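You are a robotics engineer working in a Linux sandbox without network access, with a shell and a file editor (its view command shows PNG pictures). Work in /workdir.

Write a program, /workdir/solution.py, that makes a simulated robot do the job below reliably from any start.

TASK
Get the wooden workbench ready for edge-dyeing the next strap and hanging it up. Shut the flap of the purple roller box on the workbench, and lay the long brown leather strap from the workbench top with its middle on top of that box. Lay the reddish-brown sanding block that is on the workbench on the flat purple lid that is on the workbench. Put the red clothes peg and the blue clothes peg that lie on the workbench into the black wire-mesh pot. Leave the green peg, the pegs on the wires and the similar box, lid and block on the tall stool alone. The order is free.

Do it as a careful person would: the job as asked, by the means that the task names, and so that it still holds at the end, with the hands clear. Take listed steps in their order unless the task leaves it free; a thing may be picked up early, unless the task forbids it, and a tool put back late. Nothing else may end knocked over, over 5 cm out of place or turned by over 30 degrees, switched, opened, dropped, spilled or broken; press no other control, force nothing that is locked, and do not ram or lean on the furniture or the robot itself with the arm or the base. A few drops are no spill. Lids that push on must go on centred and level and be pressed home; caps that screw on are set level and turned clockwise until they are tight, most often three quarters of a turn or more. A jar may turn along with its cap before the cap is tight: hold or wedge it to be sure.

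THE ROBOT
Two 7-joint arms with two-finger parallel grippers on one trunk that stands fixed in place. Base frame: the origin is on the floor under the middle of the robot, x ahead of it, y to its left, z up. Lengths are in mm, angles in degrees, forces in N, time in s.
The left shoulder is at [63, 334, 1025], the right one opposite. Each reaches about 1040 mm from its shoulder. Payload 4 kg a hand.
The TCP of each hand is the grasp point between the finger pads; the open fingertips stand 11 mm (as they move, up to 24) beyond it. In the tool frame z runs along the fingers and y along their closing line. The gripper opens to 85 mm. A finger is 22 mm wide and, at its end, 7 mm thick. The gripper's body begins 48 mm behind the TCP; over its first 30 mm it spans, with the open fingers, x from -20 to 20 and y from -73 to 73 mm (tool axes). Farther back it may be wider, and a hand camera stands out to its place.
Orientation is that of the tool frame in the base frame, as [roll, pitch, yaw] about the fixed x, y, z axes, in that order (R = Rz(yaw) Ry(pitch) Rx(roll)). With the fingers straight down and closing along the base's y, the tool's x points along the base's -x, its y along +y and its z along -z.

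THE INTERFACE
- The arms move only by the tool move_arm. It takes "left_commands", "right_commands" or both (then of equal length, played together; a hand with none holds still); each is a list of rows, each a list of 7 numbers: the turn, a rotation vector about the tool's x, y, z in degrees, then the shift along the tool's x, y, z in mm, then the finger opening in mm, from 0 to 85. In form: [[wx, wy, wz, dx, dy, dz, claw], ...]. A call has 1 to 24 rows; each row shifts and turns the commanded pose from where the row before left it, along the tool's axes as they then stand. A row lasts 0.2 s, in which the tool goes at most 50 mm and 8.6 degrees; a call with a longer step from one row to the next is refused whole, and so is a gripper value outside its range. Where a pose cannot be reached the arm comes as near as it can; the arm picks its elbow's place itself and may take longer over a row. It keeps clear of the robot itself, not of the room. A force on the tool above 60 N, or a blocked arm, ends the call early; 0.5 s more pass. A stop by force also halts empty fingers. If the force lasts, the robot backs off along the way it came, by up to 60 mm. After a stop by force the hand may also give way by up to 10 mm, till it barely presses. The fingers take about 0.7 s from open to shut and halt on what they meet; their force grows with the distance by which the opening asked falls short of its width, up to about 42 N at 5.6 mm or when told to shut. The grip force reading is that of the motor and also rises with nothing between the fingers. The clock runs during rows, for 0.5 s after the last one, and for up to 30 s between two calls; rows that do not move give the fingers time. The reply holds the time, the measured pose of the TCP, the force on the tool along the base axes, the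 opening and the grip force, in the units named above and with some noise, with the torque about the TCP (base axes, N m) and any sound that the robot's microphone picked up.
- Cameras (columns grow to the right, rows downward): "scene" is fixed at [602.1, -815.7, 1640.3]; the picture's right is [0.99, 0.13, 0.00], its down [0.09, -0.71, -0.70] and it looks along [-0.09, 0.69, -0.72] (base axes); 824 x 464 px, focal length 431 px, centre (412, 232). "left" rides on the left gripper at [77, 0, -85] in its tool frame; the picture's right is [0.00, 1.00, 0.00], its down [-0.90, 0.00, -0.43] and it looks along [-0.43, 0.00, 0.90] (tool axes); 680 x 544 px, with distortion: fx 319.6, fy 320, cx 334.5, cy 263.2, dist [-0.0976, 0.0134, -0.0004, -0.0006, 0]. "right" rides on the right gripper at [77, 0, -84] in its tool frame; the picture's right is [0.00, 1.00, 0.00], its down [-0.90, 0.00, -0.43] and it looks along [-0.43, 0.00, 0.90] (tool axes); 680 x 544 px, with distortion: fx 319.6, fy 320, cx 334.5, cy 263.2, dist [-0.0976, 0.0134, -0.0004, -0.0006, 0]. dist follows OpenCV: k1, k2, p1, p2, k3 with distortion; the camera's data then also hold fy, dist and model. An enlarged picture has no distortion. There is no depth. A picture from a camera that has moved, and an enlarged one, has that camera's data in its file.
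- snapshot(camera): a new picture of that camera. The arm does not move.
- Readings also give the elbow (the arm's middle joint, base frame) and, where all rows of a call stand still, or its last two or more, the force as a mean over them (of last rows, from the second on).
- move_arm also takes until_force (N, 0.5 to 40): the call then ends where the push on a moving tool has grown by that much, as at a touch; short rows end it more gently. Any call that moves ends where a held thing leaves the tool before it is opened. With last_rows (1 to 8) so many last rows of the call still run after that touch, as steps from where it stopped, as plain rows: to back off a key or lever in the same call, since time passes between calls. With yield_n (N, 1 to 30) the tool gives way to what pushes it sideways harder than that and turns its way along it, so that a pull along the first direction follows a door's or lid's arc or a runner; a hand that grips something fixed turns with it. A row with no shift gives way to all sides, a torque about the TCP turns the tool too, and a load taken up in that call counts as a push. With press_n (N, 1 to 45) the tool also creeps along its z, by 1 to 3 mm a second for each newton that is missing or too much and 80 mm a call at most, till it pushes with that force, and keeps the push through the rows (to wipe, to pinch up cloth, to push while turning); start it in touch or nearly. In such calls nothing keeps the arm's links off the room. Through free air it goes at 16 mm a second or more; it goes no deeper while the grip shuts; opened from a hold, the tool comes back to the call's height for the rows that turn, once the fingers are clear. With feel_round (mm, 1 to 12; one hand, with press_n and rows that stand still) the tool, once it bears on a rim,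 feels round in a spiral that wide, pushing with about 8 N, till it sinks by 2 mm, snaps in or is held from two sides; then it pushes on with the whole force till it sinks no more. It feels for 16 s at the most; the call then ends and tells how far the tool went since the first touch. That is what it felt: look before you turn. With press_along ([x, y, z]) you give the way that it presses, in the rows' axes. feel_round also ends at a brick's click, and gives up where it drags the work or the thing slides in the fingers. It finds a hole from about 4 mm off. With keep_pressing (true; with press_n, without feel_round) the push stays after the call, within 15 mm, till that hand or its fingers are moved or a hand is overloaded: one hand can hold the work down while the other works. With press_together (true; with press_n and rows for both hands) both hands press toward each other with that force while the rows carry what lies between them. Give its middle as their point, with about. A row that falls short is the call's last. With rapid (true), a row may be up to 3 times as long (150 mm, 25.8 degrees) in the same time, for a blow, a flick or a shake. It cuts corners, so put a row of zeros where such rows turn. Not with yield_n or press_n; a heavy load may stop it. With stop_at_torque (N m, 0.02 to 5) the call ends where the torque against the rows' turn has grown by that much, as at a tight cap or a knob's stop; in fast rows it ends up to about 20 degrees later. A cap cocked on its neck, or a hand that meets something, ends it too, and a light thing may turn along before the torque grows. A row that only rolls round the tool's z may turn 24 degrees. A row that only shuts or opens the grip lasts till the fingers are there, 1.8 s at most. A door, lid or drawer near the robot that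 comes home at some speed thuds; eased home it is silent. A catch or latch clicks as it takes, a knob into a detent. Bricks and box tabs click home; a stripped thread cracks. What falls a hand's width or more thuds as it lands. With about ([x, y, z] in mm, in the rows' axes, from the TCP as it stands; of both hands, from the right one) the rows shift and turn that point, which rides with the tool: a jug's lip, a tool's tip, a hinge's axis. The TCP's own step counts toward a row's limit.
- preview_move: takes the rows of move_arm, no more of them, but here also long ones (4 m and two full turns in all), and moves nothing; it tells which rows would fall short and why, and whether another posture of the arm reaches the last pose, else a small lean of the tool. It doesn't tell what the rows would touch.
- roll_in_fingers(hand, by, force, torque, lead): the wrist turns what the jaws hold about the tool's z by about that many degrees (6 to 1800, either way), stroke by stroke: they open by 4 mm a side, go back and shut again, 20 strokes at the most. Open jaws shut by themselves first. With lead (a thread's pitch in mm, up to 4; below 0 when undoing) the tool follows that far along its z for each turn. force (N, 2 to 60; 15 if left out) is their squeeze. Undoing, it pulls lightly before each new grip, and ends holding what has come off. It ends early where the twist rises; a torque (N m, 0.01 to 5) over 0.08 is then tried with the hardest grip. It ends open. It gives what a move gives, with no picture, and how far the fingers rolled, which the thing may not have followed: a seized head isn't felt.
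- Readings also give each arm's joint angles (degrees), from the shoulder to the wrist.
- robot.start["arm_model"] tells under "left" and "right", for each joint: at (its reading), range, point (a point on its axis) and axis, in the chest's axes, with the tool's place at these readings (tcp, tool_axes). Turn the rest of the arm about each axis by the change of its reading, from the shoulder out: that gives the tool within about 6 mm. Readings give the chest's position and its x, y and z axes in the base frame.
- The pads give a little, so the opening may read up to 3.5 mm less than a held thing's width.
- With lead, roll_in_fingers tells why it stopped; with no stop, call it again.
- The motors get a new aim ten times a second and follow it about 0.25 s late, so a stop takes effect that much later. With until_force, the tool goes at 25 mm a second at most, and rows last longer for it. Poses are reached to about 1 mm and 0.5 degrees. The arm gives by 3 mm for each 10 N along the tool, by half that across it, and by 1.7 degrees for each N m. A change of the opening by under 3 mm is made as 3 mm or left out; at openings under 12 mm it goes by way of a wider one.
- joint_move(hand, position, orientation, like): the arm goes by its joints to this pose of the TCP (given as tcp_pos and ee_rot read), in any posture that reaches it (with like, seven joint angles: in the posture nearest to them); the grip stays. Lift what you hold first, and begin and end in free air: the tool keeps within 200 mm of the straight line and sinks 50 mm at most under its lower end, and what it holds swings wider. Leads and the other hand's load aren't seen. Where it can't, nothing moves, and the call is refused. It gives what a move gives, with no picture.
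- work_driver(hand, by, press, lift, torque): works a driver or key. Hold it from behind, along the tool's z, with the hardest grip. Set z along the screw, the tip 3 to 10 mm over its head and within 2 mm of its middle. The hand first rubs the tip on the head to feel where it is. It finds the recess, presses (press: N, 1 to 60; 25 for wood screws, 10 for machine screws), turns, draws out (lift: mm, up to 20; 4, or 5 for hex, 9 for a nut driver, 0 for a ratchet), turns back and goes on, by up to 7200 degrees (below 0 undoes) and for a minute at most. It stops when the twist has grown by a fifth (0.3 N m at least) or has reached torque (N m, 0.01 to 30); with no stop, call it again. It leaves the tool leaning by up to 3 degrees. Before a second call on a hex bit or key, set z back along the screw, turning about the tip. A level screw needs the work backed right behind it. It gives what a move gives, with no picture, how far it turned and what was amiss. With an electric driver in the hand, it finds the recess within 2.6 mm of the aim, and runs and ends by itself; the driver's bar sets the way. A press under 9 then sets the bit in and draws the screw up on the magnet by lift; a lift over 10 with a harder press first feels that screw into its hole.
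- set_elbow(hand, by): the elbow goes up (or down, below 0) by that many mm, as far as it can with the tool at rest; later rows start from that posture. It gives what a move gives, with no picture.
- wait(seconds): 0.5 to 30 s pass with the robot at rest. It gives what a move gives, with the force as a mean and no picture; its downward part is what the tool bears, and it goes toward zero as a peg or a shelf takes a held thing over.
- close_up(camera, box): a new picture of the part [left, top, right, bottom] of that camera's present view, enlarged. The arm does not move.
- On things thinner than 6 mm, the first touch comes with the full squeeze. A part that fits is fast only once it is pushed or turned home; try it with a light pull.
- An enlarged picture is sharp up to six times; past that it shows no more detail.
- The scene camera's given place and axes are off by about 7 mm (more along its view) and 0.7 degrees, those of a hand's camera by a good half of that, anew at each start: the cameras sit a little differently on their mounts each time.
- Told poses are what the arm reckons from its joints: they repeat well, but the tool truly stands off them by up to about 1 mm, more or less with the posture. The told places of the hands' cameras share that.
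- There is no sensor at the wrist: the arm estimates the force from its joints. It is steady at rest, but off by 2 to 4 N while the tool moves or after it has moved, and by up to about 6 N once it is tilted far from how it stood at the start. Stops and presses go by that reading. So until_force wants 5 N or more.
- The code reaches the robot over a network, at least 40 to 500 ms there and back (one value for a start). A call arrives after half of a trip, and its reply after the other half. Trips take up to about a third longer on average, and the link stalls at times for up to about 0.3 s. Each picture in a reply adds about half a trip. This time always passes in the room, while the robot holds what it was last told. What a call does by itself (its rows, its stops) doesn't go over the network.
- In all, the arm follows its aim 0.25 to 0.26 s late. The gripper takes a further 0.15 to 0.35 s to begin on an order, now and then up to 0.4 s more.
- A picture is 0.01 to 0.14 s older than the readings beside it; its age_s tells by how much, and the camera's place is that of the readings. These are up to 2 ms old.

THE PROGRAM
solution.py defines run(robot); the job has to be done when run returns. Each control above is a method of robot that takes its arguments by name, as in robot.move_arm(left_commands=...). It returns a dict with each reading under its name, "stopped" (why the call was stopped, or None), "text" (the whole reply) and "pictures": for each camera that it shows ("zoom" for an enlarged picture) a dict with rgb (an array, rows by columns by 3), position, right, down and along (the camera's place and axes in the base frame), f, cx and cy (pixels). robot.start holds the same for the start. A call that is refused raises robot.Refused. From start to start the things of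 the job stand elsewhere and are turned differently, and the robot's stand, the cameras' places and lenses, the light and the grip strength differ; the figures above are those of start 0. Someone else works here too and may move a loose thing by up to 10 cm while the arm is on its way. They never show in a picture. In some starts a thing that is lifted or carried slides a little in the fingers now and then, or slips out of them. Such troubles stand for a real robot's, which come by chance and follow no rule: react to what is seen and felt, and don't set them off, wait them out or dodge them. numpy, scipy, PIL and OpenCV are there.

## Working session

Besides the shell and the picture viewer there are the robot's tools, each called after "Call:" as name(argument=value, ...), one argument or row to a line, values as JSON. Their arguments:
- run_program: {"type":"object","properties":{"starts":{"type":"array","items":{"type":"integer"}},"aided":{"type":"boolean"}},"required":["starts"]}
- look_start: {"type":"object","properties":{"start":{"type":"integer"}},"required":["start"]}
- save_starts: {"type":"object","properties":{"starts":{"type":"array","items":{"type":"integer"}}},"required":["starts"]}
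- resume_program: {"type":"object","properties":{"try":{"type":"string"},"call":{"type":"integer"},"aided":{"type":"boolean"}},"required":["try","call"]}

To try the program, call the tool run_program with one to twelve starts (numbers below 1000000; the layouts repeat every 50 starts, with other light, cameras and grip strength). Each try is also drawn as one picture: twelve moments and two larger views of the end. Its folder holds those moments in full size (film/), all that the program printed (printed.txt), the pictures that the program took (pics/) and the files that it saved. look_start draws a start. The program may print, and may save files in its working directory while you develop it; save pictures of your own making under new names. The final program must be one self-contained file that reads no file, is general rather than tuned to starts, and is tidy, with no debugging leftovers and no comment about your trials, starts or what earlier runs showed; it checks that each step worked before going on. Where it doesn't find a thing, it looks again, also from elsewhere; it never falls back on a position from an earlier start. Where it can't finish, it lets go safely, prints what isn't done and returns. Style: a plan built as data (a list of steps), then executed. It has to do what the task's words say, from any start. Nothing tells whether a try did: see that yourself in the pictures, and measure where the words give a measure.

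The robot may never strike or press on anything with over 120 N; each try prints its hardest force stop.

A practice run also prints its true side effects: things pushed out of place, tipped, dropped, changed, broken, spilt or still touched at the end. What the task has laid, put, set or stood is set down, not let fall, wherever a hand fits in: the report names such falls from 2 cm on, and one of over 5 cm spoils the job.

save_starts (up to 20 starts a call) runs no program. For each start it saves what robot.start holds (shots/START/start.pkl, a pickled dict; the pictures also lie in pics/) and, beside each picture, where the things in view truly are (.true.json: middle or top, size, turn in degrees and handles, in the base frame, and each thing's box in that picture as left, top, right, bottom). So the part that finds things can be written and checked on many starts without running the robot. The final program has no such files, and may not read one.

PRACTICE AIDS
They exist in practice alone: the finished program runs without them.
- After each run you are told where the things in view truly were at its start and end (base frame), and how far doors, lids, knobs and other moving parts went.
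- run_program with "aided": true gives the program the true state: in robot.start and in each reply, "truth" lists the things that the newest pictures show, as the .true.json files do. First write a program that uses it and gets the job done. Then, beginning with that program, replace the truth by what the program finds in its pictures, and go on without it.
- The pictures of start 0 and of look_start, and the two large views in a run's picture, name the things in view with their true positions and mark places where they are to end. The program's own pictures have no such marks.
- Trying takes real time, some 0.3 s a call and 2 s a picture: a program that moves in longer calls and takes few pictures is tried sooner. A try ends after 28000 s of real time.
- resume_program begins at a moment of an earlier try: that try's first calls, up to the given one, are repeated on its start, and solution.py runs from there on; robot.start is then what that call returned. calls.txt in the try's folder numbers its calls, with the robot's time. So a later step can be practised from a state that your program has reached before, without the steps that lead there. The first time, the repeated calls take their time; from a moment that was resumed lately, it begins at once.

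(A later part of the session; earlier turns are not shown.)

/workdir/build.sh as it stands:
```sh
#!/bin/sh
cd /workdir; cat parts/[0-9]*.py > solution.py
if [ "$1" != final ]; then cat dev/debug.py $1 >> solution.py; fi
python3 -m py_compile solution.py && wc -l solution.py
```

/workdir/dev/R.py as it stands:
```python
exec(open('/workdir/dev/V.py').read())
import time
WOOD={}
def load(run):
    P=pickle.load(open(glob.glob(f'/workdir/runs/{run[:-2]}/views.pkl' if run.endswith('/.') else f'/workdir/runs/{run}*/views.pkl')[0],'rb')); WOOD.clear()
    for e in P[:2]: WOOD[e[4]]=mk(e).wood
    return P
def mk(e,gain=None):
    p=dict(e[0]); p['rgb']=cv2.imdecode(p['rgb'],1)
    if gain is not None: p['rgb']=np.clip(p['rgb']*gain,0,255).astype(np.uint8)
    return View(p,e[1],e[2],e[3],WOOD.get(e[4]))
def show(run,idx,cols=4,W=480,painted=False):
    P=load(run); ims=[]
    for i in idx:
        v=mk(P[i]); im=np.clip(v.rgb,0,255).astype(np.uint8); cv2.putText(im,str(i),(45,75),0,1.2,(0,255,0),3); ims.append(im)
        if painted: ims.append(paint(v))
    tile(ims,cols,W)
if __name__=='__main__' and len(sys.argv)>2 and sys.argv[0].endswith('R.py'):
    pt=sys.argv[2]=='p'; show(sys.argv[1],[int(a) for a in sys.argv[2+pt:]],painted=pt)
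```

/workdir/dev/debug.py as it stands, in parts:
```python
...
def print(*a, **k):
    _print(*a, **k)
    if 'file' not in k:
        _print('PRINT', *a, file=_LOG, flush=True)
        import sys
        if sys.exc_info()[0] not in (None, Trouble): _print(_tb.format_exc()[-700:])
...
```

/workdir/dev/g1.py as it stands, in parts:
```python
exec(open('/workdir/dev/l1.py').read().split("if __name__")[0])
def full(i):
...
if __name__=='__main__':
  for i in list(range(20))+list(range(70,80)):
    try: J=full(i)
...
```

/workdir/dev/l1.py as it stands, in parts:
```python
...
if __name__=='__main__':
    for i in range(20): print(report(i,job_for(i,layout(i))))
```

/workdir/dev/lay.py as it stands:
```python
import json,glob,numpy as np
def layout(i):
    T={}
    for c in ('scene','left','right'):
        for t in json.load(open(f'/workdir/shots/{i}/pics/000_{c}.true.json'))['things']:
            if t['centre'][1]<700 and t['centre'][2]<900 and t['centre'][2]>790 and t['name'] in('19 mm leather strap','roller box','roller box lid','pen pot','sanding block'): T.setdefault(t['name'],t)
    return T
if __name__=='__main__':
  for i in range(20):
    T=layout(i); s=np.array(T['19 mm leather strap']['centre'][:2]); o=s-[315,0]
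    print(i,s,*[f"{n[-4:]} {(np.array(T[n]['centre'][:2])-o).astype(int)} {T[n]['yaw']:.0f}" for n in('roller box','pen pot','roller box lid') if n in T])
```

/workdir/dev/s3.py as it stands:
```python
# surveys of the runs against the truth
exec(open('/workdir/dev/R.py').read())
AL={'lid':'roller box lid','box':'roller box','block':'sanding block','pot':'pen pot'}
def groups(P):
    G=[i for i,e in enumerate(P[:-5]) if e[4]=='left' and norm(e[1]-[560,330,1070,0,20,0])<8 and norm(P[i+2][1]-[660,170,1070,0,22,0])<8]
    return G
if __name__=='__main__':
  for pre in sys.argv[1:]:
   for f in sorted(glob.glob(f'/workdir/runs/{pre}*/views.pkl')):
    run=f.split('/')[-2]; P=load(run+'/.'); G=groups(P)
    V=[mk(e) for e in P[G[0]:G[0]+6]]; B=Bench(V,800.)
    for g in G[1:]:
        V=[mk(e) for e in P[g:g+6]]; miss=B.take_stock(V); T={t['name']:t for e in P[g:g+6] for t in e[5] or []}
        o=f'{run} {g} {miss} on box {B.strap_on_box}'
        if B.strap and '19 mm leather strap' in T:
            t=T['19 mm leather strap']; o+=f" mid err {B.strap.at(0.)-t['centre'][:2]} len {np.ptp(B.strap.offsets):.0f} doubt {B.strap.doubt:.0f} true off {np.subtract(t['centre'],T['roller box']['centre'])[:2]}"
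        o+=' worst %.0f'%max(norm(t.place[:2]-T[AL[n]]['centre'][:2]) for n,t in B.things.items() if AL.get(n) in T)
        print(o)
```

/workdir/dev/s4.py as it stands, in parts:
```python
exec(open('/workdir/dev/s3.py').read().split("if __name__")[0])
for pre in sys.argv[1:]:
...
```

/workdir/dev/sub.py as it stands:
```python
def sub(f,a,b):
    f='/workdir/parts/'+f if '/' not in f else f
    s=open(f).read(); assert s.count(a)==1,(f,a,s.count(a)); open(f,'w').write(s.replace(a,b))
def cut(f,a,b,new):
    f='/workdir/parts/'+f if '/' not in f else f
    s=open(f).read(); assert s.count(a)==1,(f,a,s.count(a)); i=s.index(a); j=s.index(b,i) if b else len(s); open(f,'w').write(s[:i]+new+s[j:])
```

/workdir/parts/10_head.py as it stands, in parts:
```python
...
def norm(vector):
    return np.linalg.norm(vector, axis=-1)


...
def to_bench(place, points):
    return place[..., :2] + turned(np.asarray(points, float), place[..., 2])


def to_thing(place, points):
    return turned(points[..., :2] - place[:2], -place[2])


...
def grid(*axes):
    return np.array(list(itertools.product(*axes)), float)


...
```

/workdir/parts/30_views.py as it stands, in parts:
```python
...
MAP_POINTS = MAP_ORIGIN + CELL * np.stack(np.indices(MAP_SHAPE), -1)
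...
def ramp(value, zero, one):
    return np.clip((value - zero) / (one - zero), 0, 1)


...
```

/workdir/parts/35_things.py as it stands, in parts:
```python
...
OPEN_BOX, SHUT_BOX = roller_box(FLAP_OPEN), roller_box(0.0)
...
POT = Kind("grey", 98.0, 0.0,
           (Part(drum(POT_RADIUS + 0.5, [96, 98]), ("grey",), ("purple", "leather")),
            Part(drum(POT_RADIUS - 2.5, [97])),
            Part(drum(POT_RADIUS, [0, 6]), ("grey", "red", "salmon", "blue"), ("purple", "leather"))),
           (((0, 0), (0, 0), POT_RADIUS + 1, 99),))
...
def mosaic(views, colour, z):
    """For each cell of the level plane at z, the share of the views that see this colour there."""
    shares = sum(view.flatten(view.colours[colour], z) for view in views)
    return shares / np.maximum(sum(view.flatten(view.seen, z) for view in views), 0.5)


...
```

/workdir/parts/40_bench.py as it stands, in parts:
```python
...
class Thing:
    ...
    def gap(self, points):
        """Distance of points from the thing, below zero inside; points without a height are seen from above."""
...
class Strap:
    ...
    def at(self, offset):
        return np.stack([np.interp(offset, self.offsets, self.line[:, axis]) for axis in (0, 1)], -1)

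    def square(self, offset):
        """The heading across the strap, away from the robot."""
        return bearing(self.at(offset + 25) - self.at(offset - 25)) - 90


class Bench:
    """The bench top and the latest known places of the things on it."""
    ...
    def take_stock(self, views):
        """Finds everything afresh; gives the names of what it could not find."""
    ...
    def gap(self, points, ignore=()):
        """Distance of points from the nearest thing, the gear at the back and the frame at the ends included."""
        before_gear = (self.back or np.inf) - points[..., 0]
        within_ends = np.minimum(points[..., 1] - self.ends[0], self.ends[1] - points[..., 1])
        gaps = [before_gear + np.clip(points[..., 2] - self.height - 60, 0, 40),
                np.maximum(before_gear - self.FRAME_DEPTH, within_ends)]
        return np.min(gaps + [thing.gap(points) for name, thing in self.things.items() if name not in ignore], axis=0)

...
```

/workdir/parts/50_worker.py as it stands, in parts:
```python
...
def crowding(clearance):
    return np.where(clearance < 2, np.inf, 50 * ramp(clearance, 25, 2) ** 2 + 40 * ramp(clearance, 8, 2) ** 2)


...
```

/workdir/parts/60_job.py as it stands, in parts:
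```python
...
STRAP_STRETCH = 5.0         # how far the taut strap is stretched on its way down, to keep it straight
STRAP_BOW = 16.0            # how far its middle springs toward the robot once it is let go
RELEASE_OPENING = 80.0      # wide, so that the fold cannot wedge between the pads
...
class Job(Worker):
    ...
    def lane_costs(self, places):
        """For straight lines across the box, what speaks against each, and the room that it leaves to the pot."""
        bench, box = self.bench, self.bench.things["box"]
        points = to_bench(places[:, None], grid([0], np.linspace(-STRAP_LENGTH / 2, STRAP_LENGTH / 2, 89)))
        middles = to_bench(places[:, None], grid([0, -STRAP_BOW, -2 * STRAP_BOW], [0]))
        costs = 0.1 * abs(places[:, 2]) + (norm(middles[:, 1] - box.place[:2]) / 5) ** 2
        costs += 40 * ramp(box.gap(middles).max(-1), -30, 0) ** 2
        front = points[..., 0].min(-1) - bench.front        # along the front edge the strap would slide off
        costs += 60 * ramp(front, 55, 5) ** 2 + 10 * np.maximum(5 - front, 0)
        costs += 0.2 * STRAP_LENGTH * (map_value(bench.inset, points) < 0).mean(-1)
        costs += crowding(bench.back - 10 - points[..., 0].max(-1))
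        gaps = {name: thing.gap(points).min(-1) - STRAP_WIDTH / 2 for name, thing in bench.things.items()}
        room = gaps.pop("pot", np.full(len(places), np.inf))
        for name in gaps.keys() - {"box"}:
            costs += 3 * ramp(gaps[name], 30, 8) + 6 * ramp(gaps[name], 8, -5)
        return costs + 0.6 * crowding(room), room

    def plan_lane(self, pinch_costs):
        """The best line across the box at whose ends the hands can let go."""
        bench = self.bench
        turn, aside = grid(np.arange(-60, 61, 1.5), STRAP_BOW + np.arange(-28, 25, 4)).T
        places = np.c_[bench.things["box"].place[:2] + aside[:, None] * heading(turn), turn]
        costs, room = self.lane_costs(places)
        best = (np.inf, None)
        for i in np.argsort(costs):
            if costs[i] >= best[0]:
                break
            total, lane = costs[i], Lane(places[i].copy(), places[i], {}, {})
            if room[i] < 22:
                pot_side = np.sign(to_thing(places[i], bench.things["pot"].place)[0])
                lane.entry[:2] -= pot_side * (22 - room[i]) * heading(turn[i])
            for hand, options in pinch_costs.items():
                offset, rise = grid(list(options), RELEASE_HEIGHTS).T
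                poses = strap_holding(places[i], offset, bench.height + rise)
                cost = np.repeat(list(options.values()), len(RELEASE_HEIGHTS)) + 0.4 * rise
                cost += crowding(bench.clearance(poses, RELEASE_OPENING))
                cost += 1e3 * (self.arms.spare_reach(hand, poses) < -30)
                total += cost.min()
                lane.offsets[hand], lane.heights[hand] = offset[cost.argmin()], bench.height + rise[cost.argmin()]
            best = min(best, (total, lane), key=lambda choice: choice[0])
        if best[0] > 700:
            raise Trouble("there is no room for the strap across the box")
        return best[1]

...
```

View /workdir/pics/a.png

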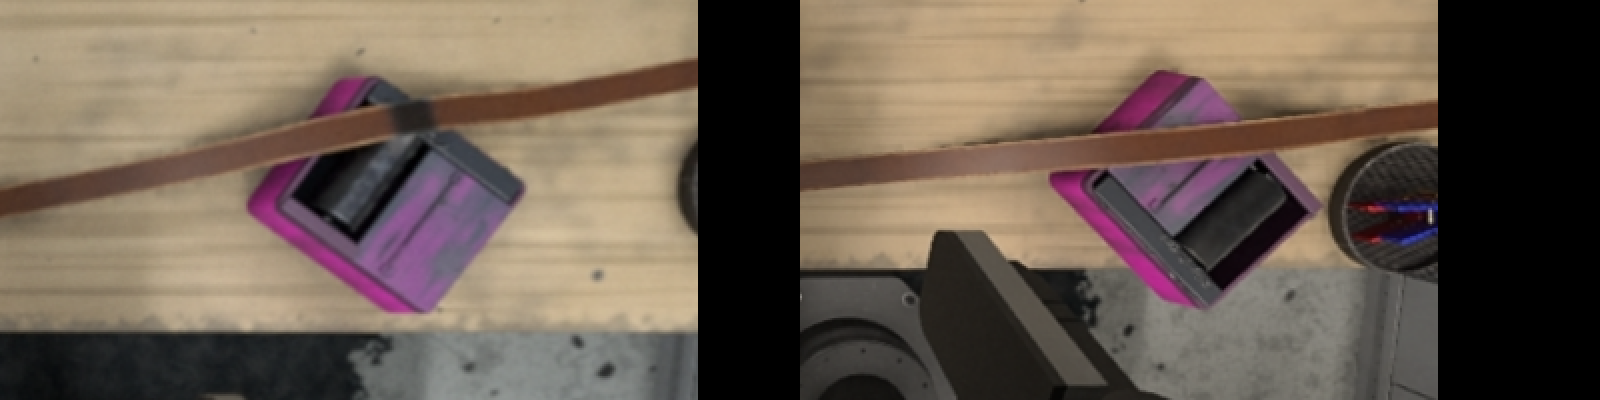

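View /workdir/runs/026_start21/film.png

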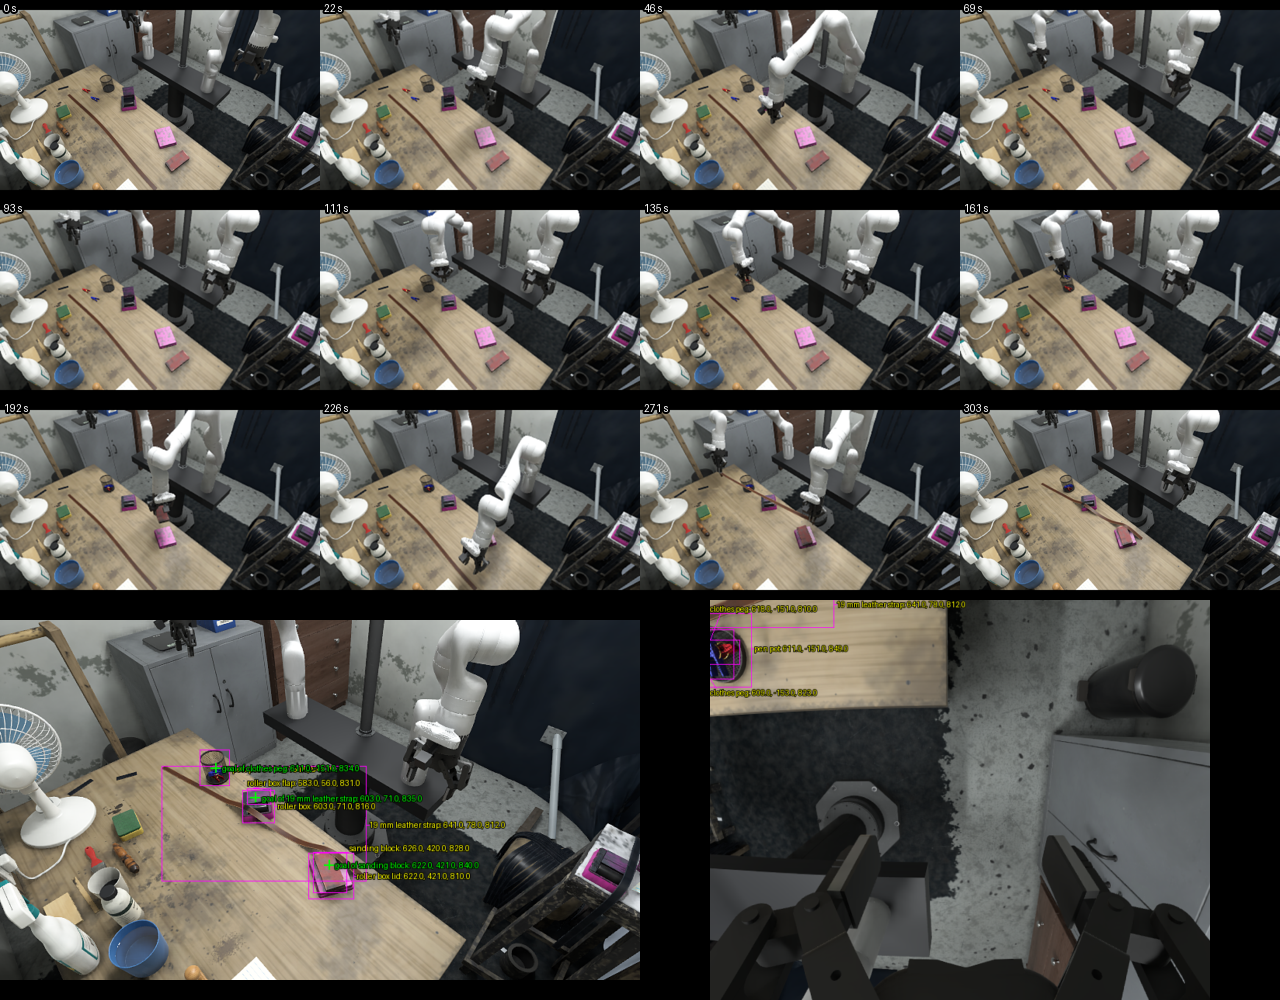

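```bash
cd /workdir; cat > dev/m1.py <<'E'
exec(open('/workdir/dev/s3.py').read().split("if __name__")[0])
import re
for pre in sys.argv[1:]:
  for f in sorted(glob.glob(f'/workdir/runs/{pre}*/views.pkl')):
    run=f.split('/')[-2]; P=load(run+'/.'); L=open(f.replace('views.pkl','log.txt')).read()
    m=re.findall(r'place=array\(\[([^\]]*)\]',L)
    if not m: continue
    lane=np.array([float(x) for x in m[-1].split(',')]); V=[mk(e) for e in P[-6:]]
    T={t['name']:t for e in P[-6:] for t in e[5] or []}
    if 'roller box' not in T: continue
    B=Bench(V,800.); B.back=lane[0]+250; B.take_stock(V); s=B.strap; b=np.array([*T['roller box']['centre'][:2],T['roller box']['yaw']])
    if s is None: print(run,'no strap'); continue
    place=np.append(s.at(0.),s.square(0.)); le=to_thing(place,MAP_POINTS[mosaic(V,'leather',836)>.45]); ac=le[(abs(le)<[35,25]).all(-1),0]
    mid=to_bench(place,[np.median(ac),0]); fr=np.append(b[:2],lane[2])
    d=lambda o:to_thing(lane,s.at(float(o)))[0]
    pot=Thing(POT,np.array([*T['pen pot']['centre'][:2],0]),800.)
    print(f"{run:12s} turn {lane[2]:5.1f} plan {to_thing(fr,lane)[0]:3.0f} got {to_thing(fr,mid)} gap {Thing(SHUT_BOX,b,800).gap(mid):4.0f} spring R{d(-400):4.0f} {d(-200):4.0f} M{to_thing(lane,mid)[0]:4.0f} {d(200):4.0f} L{d(400):4.0f} front {s.line[:,0].min()-B.front:4.0f} pot {pot.gap(s.line).min()-9.5:4.0f} plan {pot.gap(to_bench(lane,grid([0],np.arange(-440,440,5)))).min()-9.5:4.0f}",flush=True)
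E
(python3 dev/m1.py 018 026 > /tmp/m1.txt & python3 dev/m1.py 019 017 > /tmp/m2.txt; wait); cat /tmp/m1.txt /tmp/m2.txt
```

```text
018_start0   turn  -9.0 plan  14 got [-1.1  8.2] gap  -43 spring R   7   -6 M -15   -5 L  -2 front   73 pot   45 plan   52
018_start1   turn   0.0 plan  21 got [15.3  4.8] gap  -40 spring R   0   -5 M  -5    1 L   2 front  152 pot   18 plan   23
018_start10  turn   0.0 plan  19 got [ 6. 12.] gap  -34 spring R   4   -6 M -13   -2 L   4 front  205 pot  100 plan  103
018_start11  turn  13.5 plan  17 got [  8.  -19.3] gap  -34 spring R  -1  -10 M -10   -1 L   4 front   57 pot   49 plan   53
018_start14  turn  -3.0 plan  11 got [-15.3   7.9] gap  -39 spring R   6  -13 M -27   -9 L   8 front   39 pot   22 plan   23
018_start15  turn   0.0 plan  17 got [8.8 0.8] gap  -38 spring R   3   -2 M  -8   -0 L   3 front   73 pot   95 plan   87
018_start16  turn -13.5 plan  20 got [21.9  6.3] gap  -34 spring R  -4   -4 M   2   10 L   4 front   74 pot   55 plan   50
018_start3   turn   6.0 plan  16 got [ 1.6 -5.8] gap  -45 spring R   2   -8 M -15   -2 L   1 front   57 pot   39 plan   40
018_start4   turn  -3.0 plan  20 got [12.6  2.2] gap  -43 spring R   4   -4 M  -8   -2 L  -1 front  137 pot   55 plan   47
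018_start6   turn   0.0 plan  15 got [15.7 18.9] gap  -32 spring R  -2   -3 M   1    2 L   1 front   54 pot   44 plan   23
018_start7   turn   0.0 plan  15 got [ 0.3 12.1] gap  -44 spring R   5   -8 M -15   -4 L   4 front   69 pot   51 plan   39
018_start8   turn   0.0 plan  14 got [5.2 2.3] gap  -41 spring R   5   -3 M  -8   -4 L  -4 front  245 pot   53 plan   57
026_start21  turn  10.5 plan  40 got [45.4 -4.4] gap  -11 spring R   4    1 M   6    0 L  -3 front   39 pot   22 plan   21
026_start22  turn  -6.0 plan  11 got [ -5.4 -24.1] gap  -32 spring R  10   -7 M -16   -9 L  -2 front   49 pot   12 plan    7
026_start23  turn   6.0 plan  20 got [ 2.6 -9.2] gap  -42 spring R   6   -8 M -18   -9 L   8 front  117 pot   71 plan   75
026_start27  turn   6.0 plan  33 got [35.2  6.1] gap  -25 spring R   1   -3 M   2   -1 L  -4 front   32 pot    6 plan   10
019_start18  turn -12.0 plan  20 got [ 7.2 -5.4] gap  -38 spring R   6   -4 M -13   -4 L   1 front   31 pot   21 plan   22
019_start19  turn   0.0 plan  16 got [ 1.8 14.6] gap  -42 spring R   7   -7 M -14   -6 L   3 front  234 pot  161 plan  155
019_start52  turn  -4.5 plan  20 got [3.4 0.4] gap  -46 spring R   2   -9 M -17   -6 L   7 front   87 pot   30 plan   24
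019_start55  turn   9.0 plan  38 got [31.4 -2.1] gap  -24 spring R   2   -6 M  -7  -26 L -11 front   31 pot   10 plan   15
019_start59  turn  -4.5 plan  13 got [3.3 1.4] gap  -42 spring R   3   -6 M  -9    1 L   1 front   50 pot   14 plan    4
019_start61  turn  13.5 plan  18 got [15.5 -6.7] gap  -39 spring R   4   -3 M  -3    1 L   2 front   51 pot   55 plan   52
019_start62  turn   6.0 plan  17 got [14.7 -4. ] gap  -41 spring R   3   -4 M  -2    3 L  -4 front   52 pot   24 plan   29
019_start63  turn -10.5 plan  24 got [14.2 -3.1] gap  -41 spring R   4   -5 M -10    0 L   8 front   76 pot   30 plan   25
019_start65  turn   0.0 plan  18 got [2.9 3. ] gap  -44 spring R   2   -7 M -15   -3 L   2 front   72 pot  108 plan   95
019_start67  turn  10.5 plan  33 got [27.5  8.3] gap  -21 spring R  -0   -5 M  -5   12 L  10 front   42 pot   38 plan   41
017_start12  turn   4.5 plan  15 got [ -2.1 -14.4] gap  -33 spring R  -4  -13 M -17   -5 L  -9 front   60 pot    7 plan   22
017_start13  turn -10.5 plan  23 got [ 14.  -21.5] gap  -27 spring R   3   -4 M  -9   -0 L   5 front   71 pot   32 plan   26
017_start17  turn -10.5 plan  20 got [10.4 -2.3] gap  -36 spring R   4   -7 M -10   -3 L   4 front   33 pot    8 plan    4
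017_start2   turn  -3.0 plan  19 got [ 0.4 -5.9] gap  -40 spring R   7   -7 M -18  -10 L   4 front   89 pot   24 plan   24
017_start5   turn   7.5 plan  38 got [ 43.6 -13. ] gap  -17 spring R   7    2 M   5  -19 L  -4 front   46 pot   15 plan   15
017_start9   turn  -4.5 plan  14 got [-3.2 -7.3] gap  -41 spring R   5   -9 M -17  -12 L -14 front   51 pot   17 plan    3
```

```bash
cd /workdir; cat > /tmp/p.py <<'E'
exec(open('/workdir/dev/sub.py').read())
sub('60_job.py','''STRAP_BOW = 16.0            # how far its middle springs toward the robot once it is let go''','''STRAP_BOW = 11.0            # how far its middle springs toward the robot once it is let go, give or take 16''')
sub('60_job.py','grid([0, -STRAP_BOW, -2 * STRAP_BOW], [0]))','grid(np.array([16, 0, -16]) - STRAP_BOW, [0]))')
sub('60_job.py','(norm(middles[:, 1] - box.place[:2]) / 5) ** 2','(norm(middles[:, 1] - box.place[:2]) / 3.5) ** 2')
sub('60_job.py','40 * ramp(box.gap(middles).max(-1), -30, 0) ** 2','80 * ramp(box.gap(middles).max(-1), -30, 0) ** 2')
sub('60_job.py','return costs + 0.6 * crowding(room), room','return costs + 0.25 * crowding(room), room')
sub('60_job.py','STRAP_BOW + np.arange(-28, 25, 4)','STRAP_BOW + np.arange(-27, 31, 3)')
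sub('dev/l1.py','for i in range(20):','for i in list(range(20))+list(range(70,80)):')
E
python3 /tmp/p.py; python3 dev/l1.py
```

```text
0 turn -6 aside 11 front 83 inset 74 pot 35 lid -20 cost 19 [380, -380] [31, 16] 0.5s
1 turn 2 aside 14 front 141 inset 142 pot 19 lid 12 cost 4 [380, -380] [16, 16] 0.4s
2 turn -2 aside 11 front 97 inset -56 pot 23 lid -43 cost 30 [380, -380] [46, 16] 0.6s
3 turn 6 aside 14 front 52 inset 52 pot 38 lid -58 cost 20 [380, -380] [46, 31] 0.4s
4 turn -4 aside 11 front 116 inset 118 pot 31 lid 35 cost 0 [380, -380] [16, 16] 0.6s
5 turn 9 aside 26 front 28 inset 28 pot 6 lid -18 cost 68 [380, -380] [16, 16] 0.1s
6 turn 0 aside 11 front 60 inset 62 pot 18 lid 64 cost 1 [380, -380] [16, 16] 0.2s
7 turn 0 aside 11 front 85 inset 86 pot 42 lid 69 cost 0 [380, -380] [16, 16] 0.3s
8 turn 0 aside 11 front 247 inset 248 pot 53 lid 131 cost 0 [380, -380] [16, 16] 0.5s
9 turn -4 aside 8 front 42 inset 44 pot 9 lid -31 cost 30 [380, -380] [46, 16] 0.2s
10 turn 0 aside 11 front 210 inset 64 pot 94 lid 59 cost 0 [380, -380] [16, 16] 1.0s
11 turn 14 aside 14 front 42 inset 42 pot 48 lid 33 cost 6 [380, -380] [16, 46] 0.5s
12 turn 6 aside 11 front 55 inset 44 pot 23 lid -53 cost 19 [380, -380] [46, 16] 0.4s
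13 turn -10 aside 14 front 48 inset -76 pot 37 lid 9 cost 22 [380, -380] [16, 16] 0.2s
14 turn -3 aside 8 front 51 inset 26 pot 26 lid 34 cost 1 [380, -380] [16, 16] 0.2s
15 turn 0 aside 11 front 82 inset 84 pot 105 lid 57 cost 0 [380, -380] [16, 16] 0.3s
16 turn -12 aside 11 front 79 inset 80 pot 48 lid -41 cost 19 [380, -380] [16, 16] 0.6s
17 turn 9 aside 23 front 40 inset -14 pot 4 lid -58 cost 67 [380, -380] [16, 16] 0.1s
18 turn -10 aside 14 front 32 inset 32 pot 18 lid 27 cost 17 [380, -380] [16, 16] 0.4s
19 turn 0 aside 11 front 237 inset 188 pot 148 lid 53 cost 0 [380, -380] [16, 16] 0.6s
70 turn -6 aside 5 front 33 inset 34 pot 7 lid -52 cost 42 [380, -380] [16, 16] 0.1s
71 turn 10 aside 26 front 26 inset 28 pot 6 lid -21 cost 69 [380, -380] [46, 16] 0.1s
72 turn -6 aside 8 front 38 inset 38 pot 9 lid -12 cost 29 [380, -380] [16, 16] 0.1s
73 turn 6 aside 11 front 101 inset -30 pot 66 lid -56 cost 25 [380, -380] [46, 16] 0.8s
74 turn -2 aside 11 front 80 inset 4 pot 25 lid 11 cost 3 [380, -380] [16, 16] 0.3s
75 turn 12 aside 14 front 40 inset 42 pot 40 lid -10 cost 26 [380, -380] [16, 16] 0.3s
76 turn 16 aside 17 front 47 inset 48 pot 39 lid 43 cost 6 [380, -380] [16, 16] 0.6s
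77 turn 6 aside 29 front 34 inset 34 pot 5 lid 8 cost 57 [380, -380] [31, 16] 0.1s
78 turn -8 aside 2 front 39 inset 40 pot 7 lid -52 cost 40 [380, -380] [16, 16] 0.1s
79 turn -12 aside 5 front 145 inset 110 pot 20 lid 68 cost 8 [380, -380] [16, 16] 0.4s
```

```bash
cd /workdir; ./build.sh
```

```text
1589 solution.py
```

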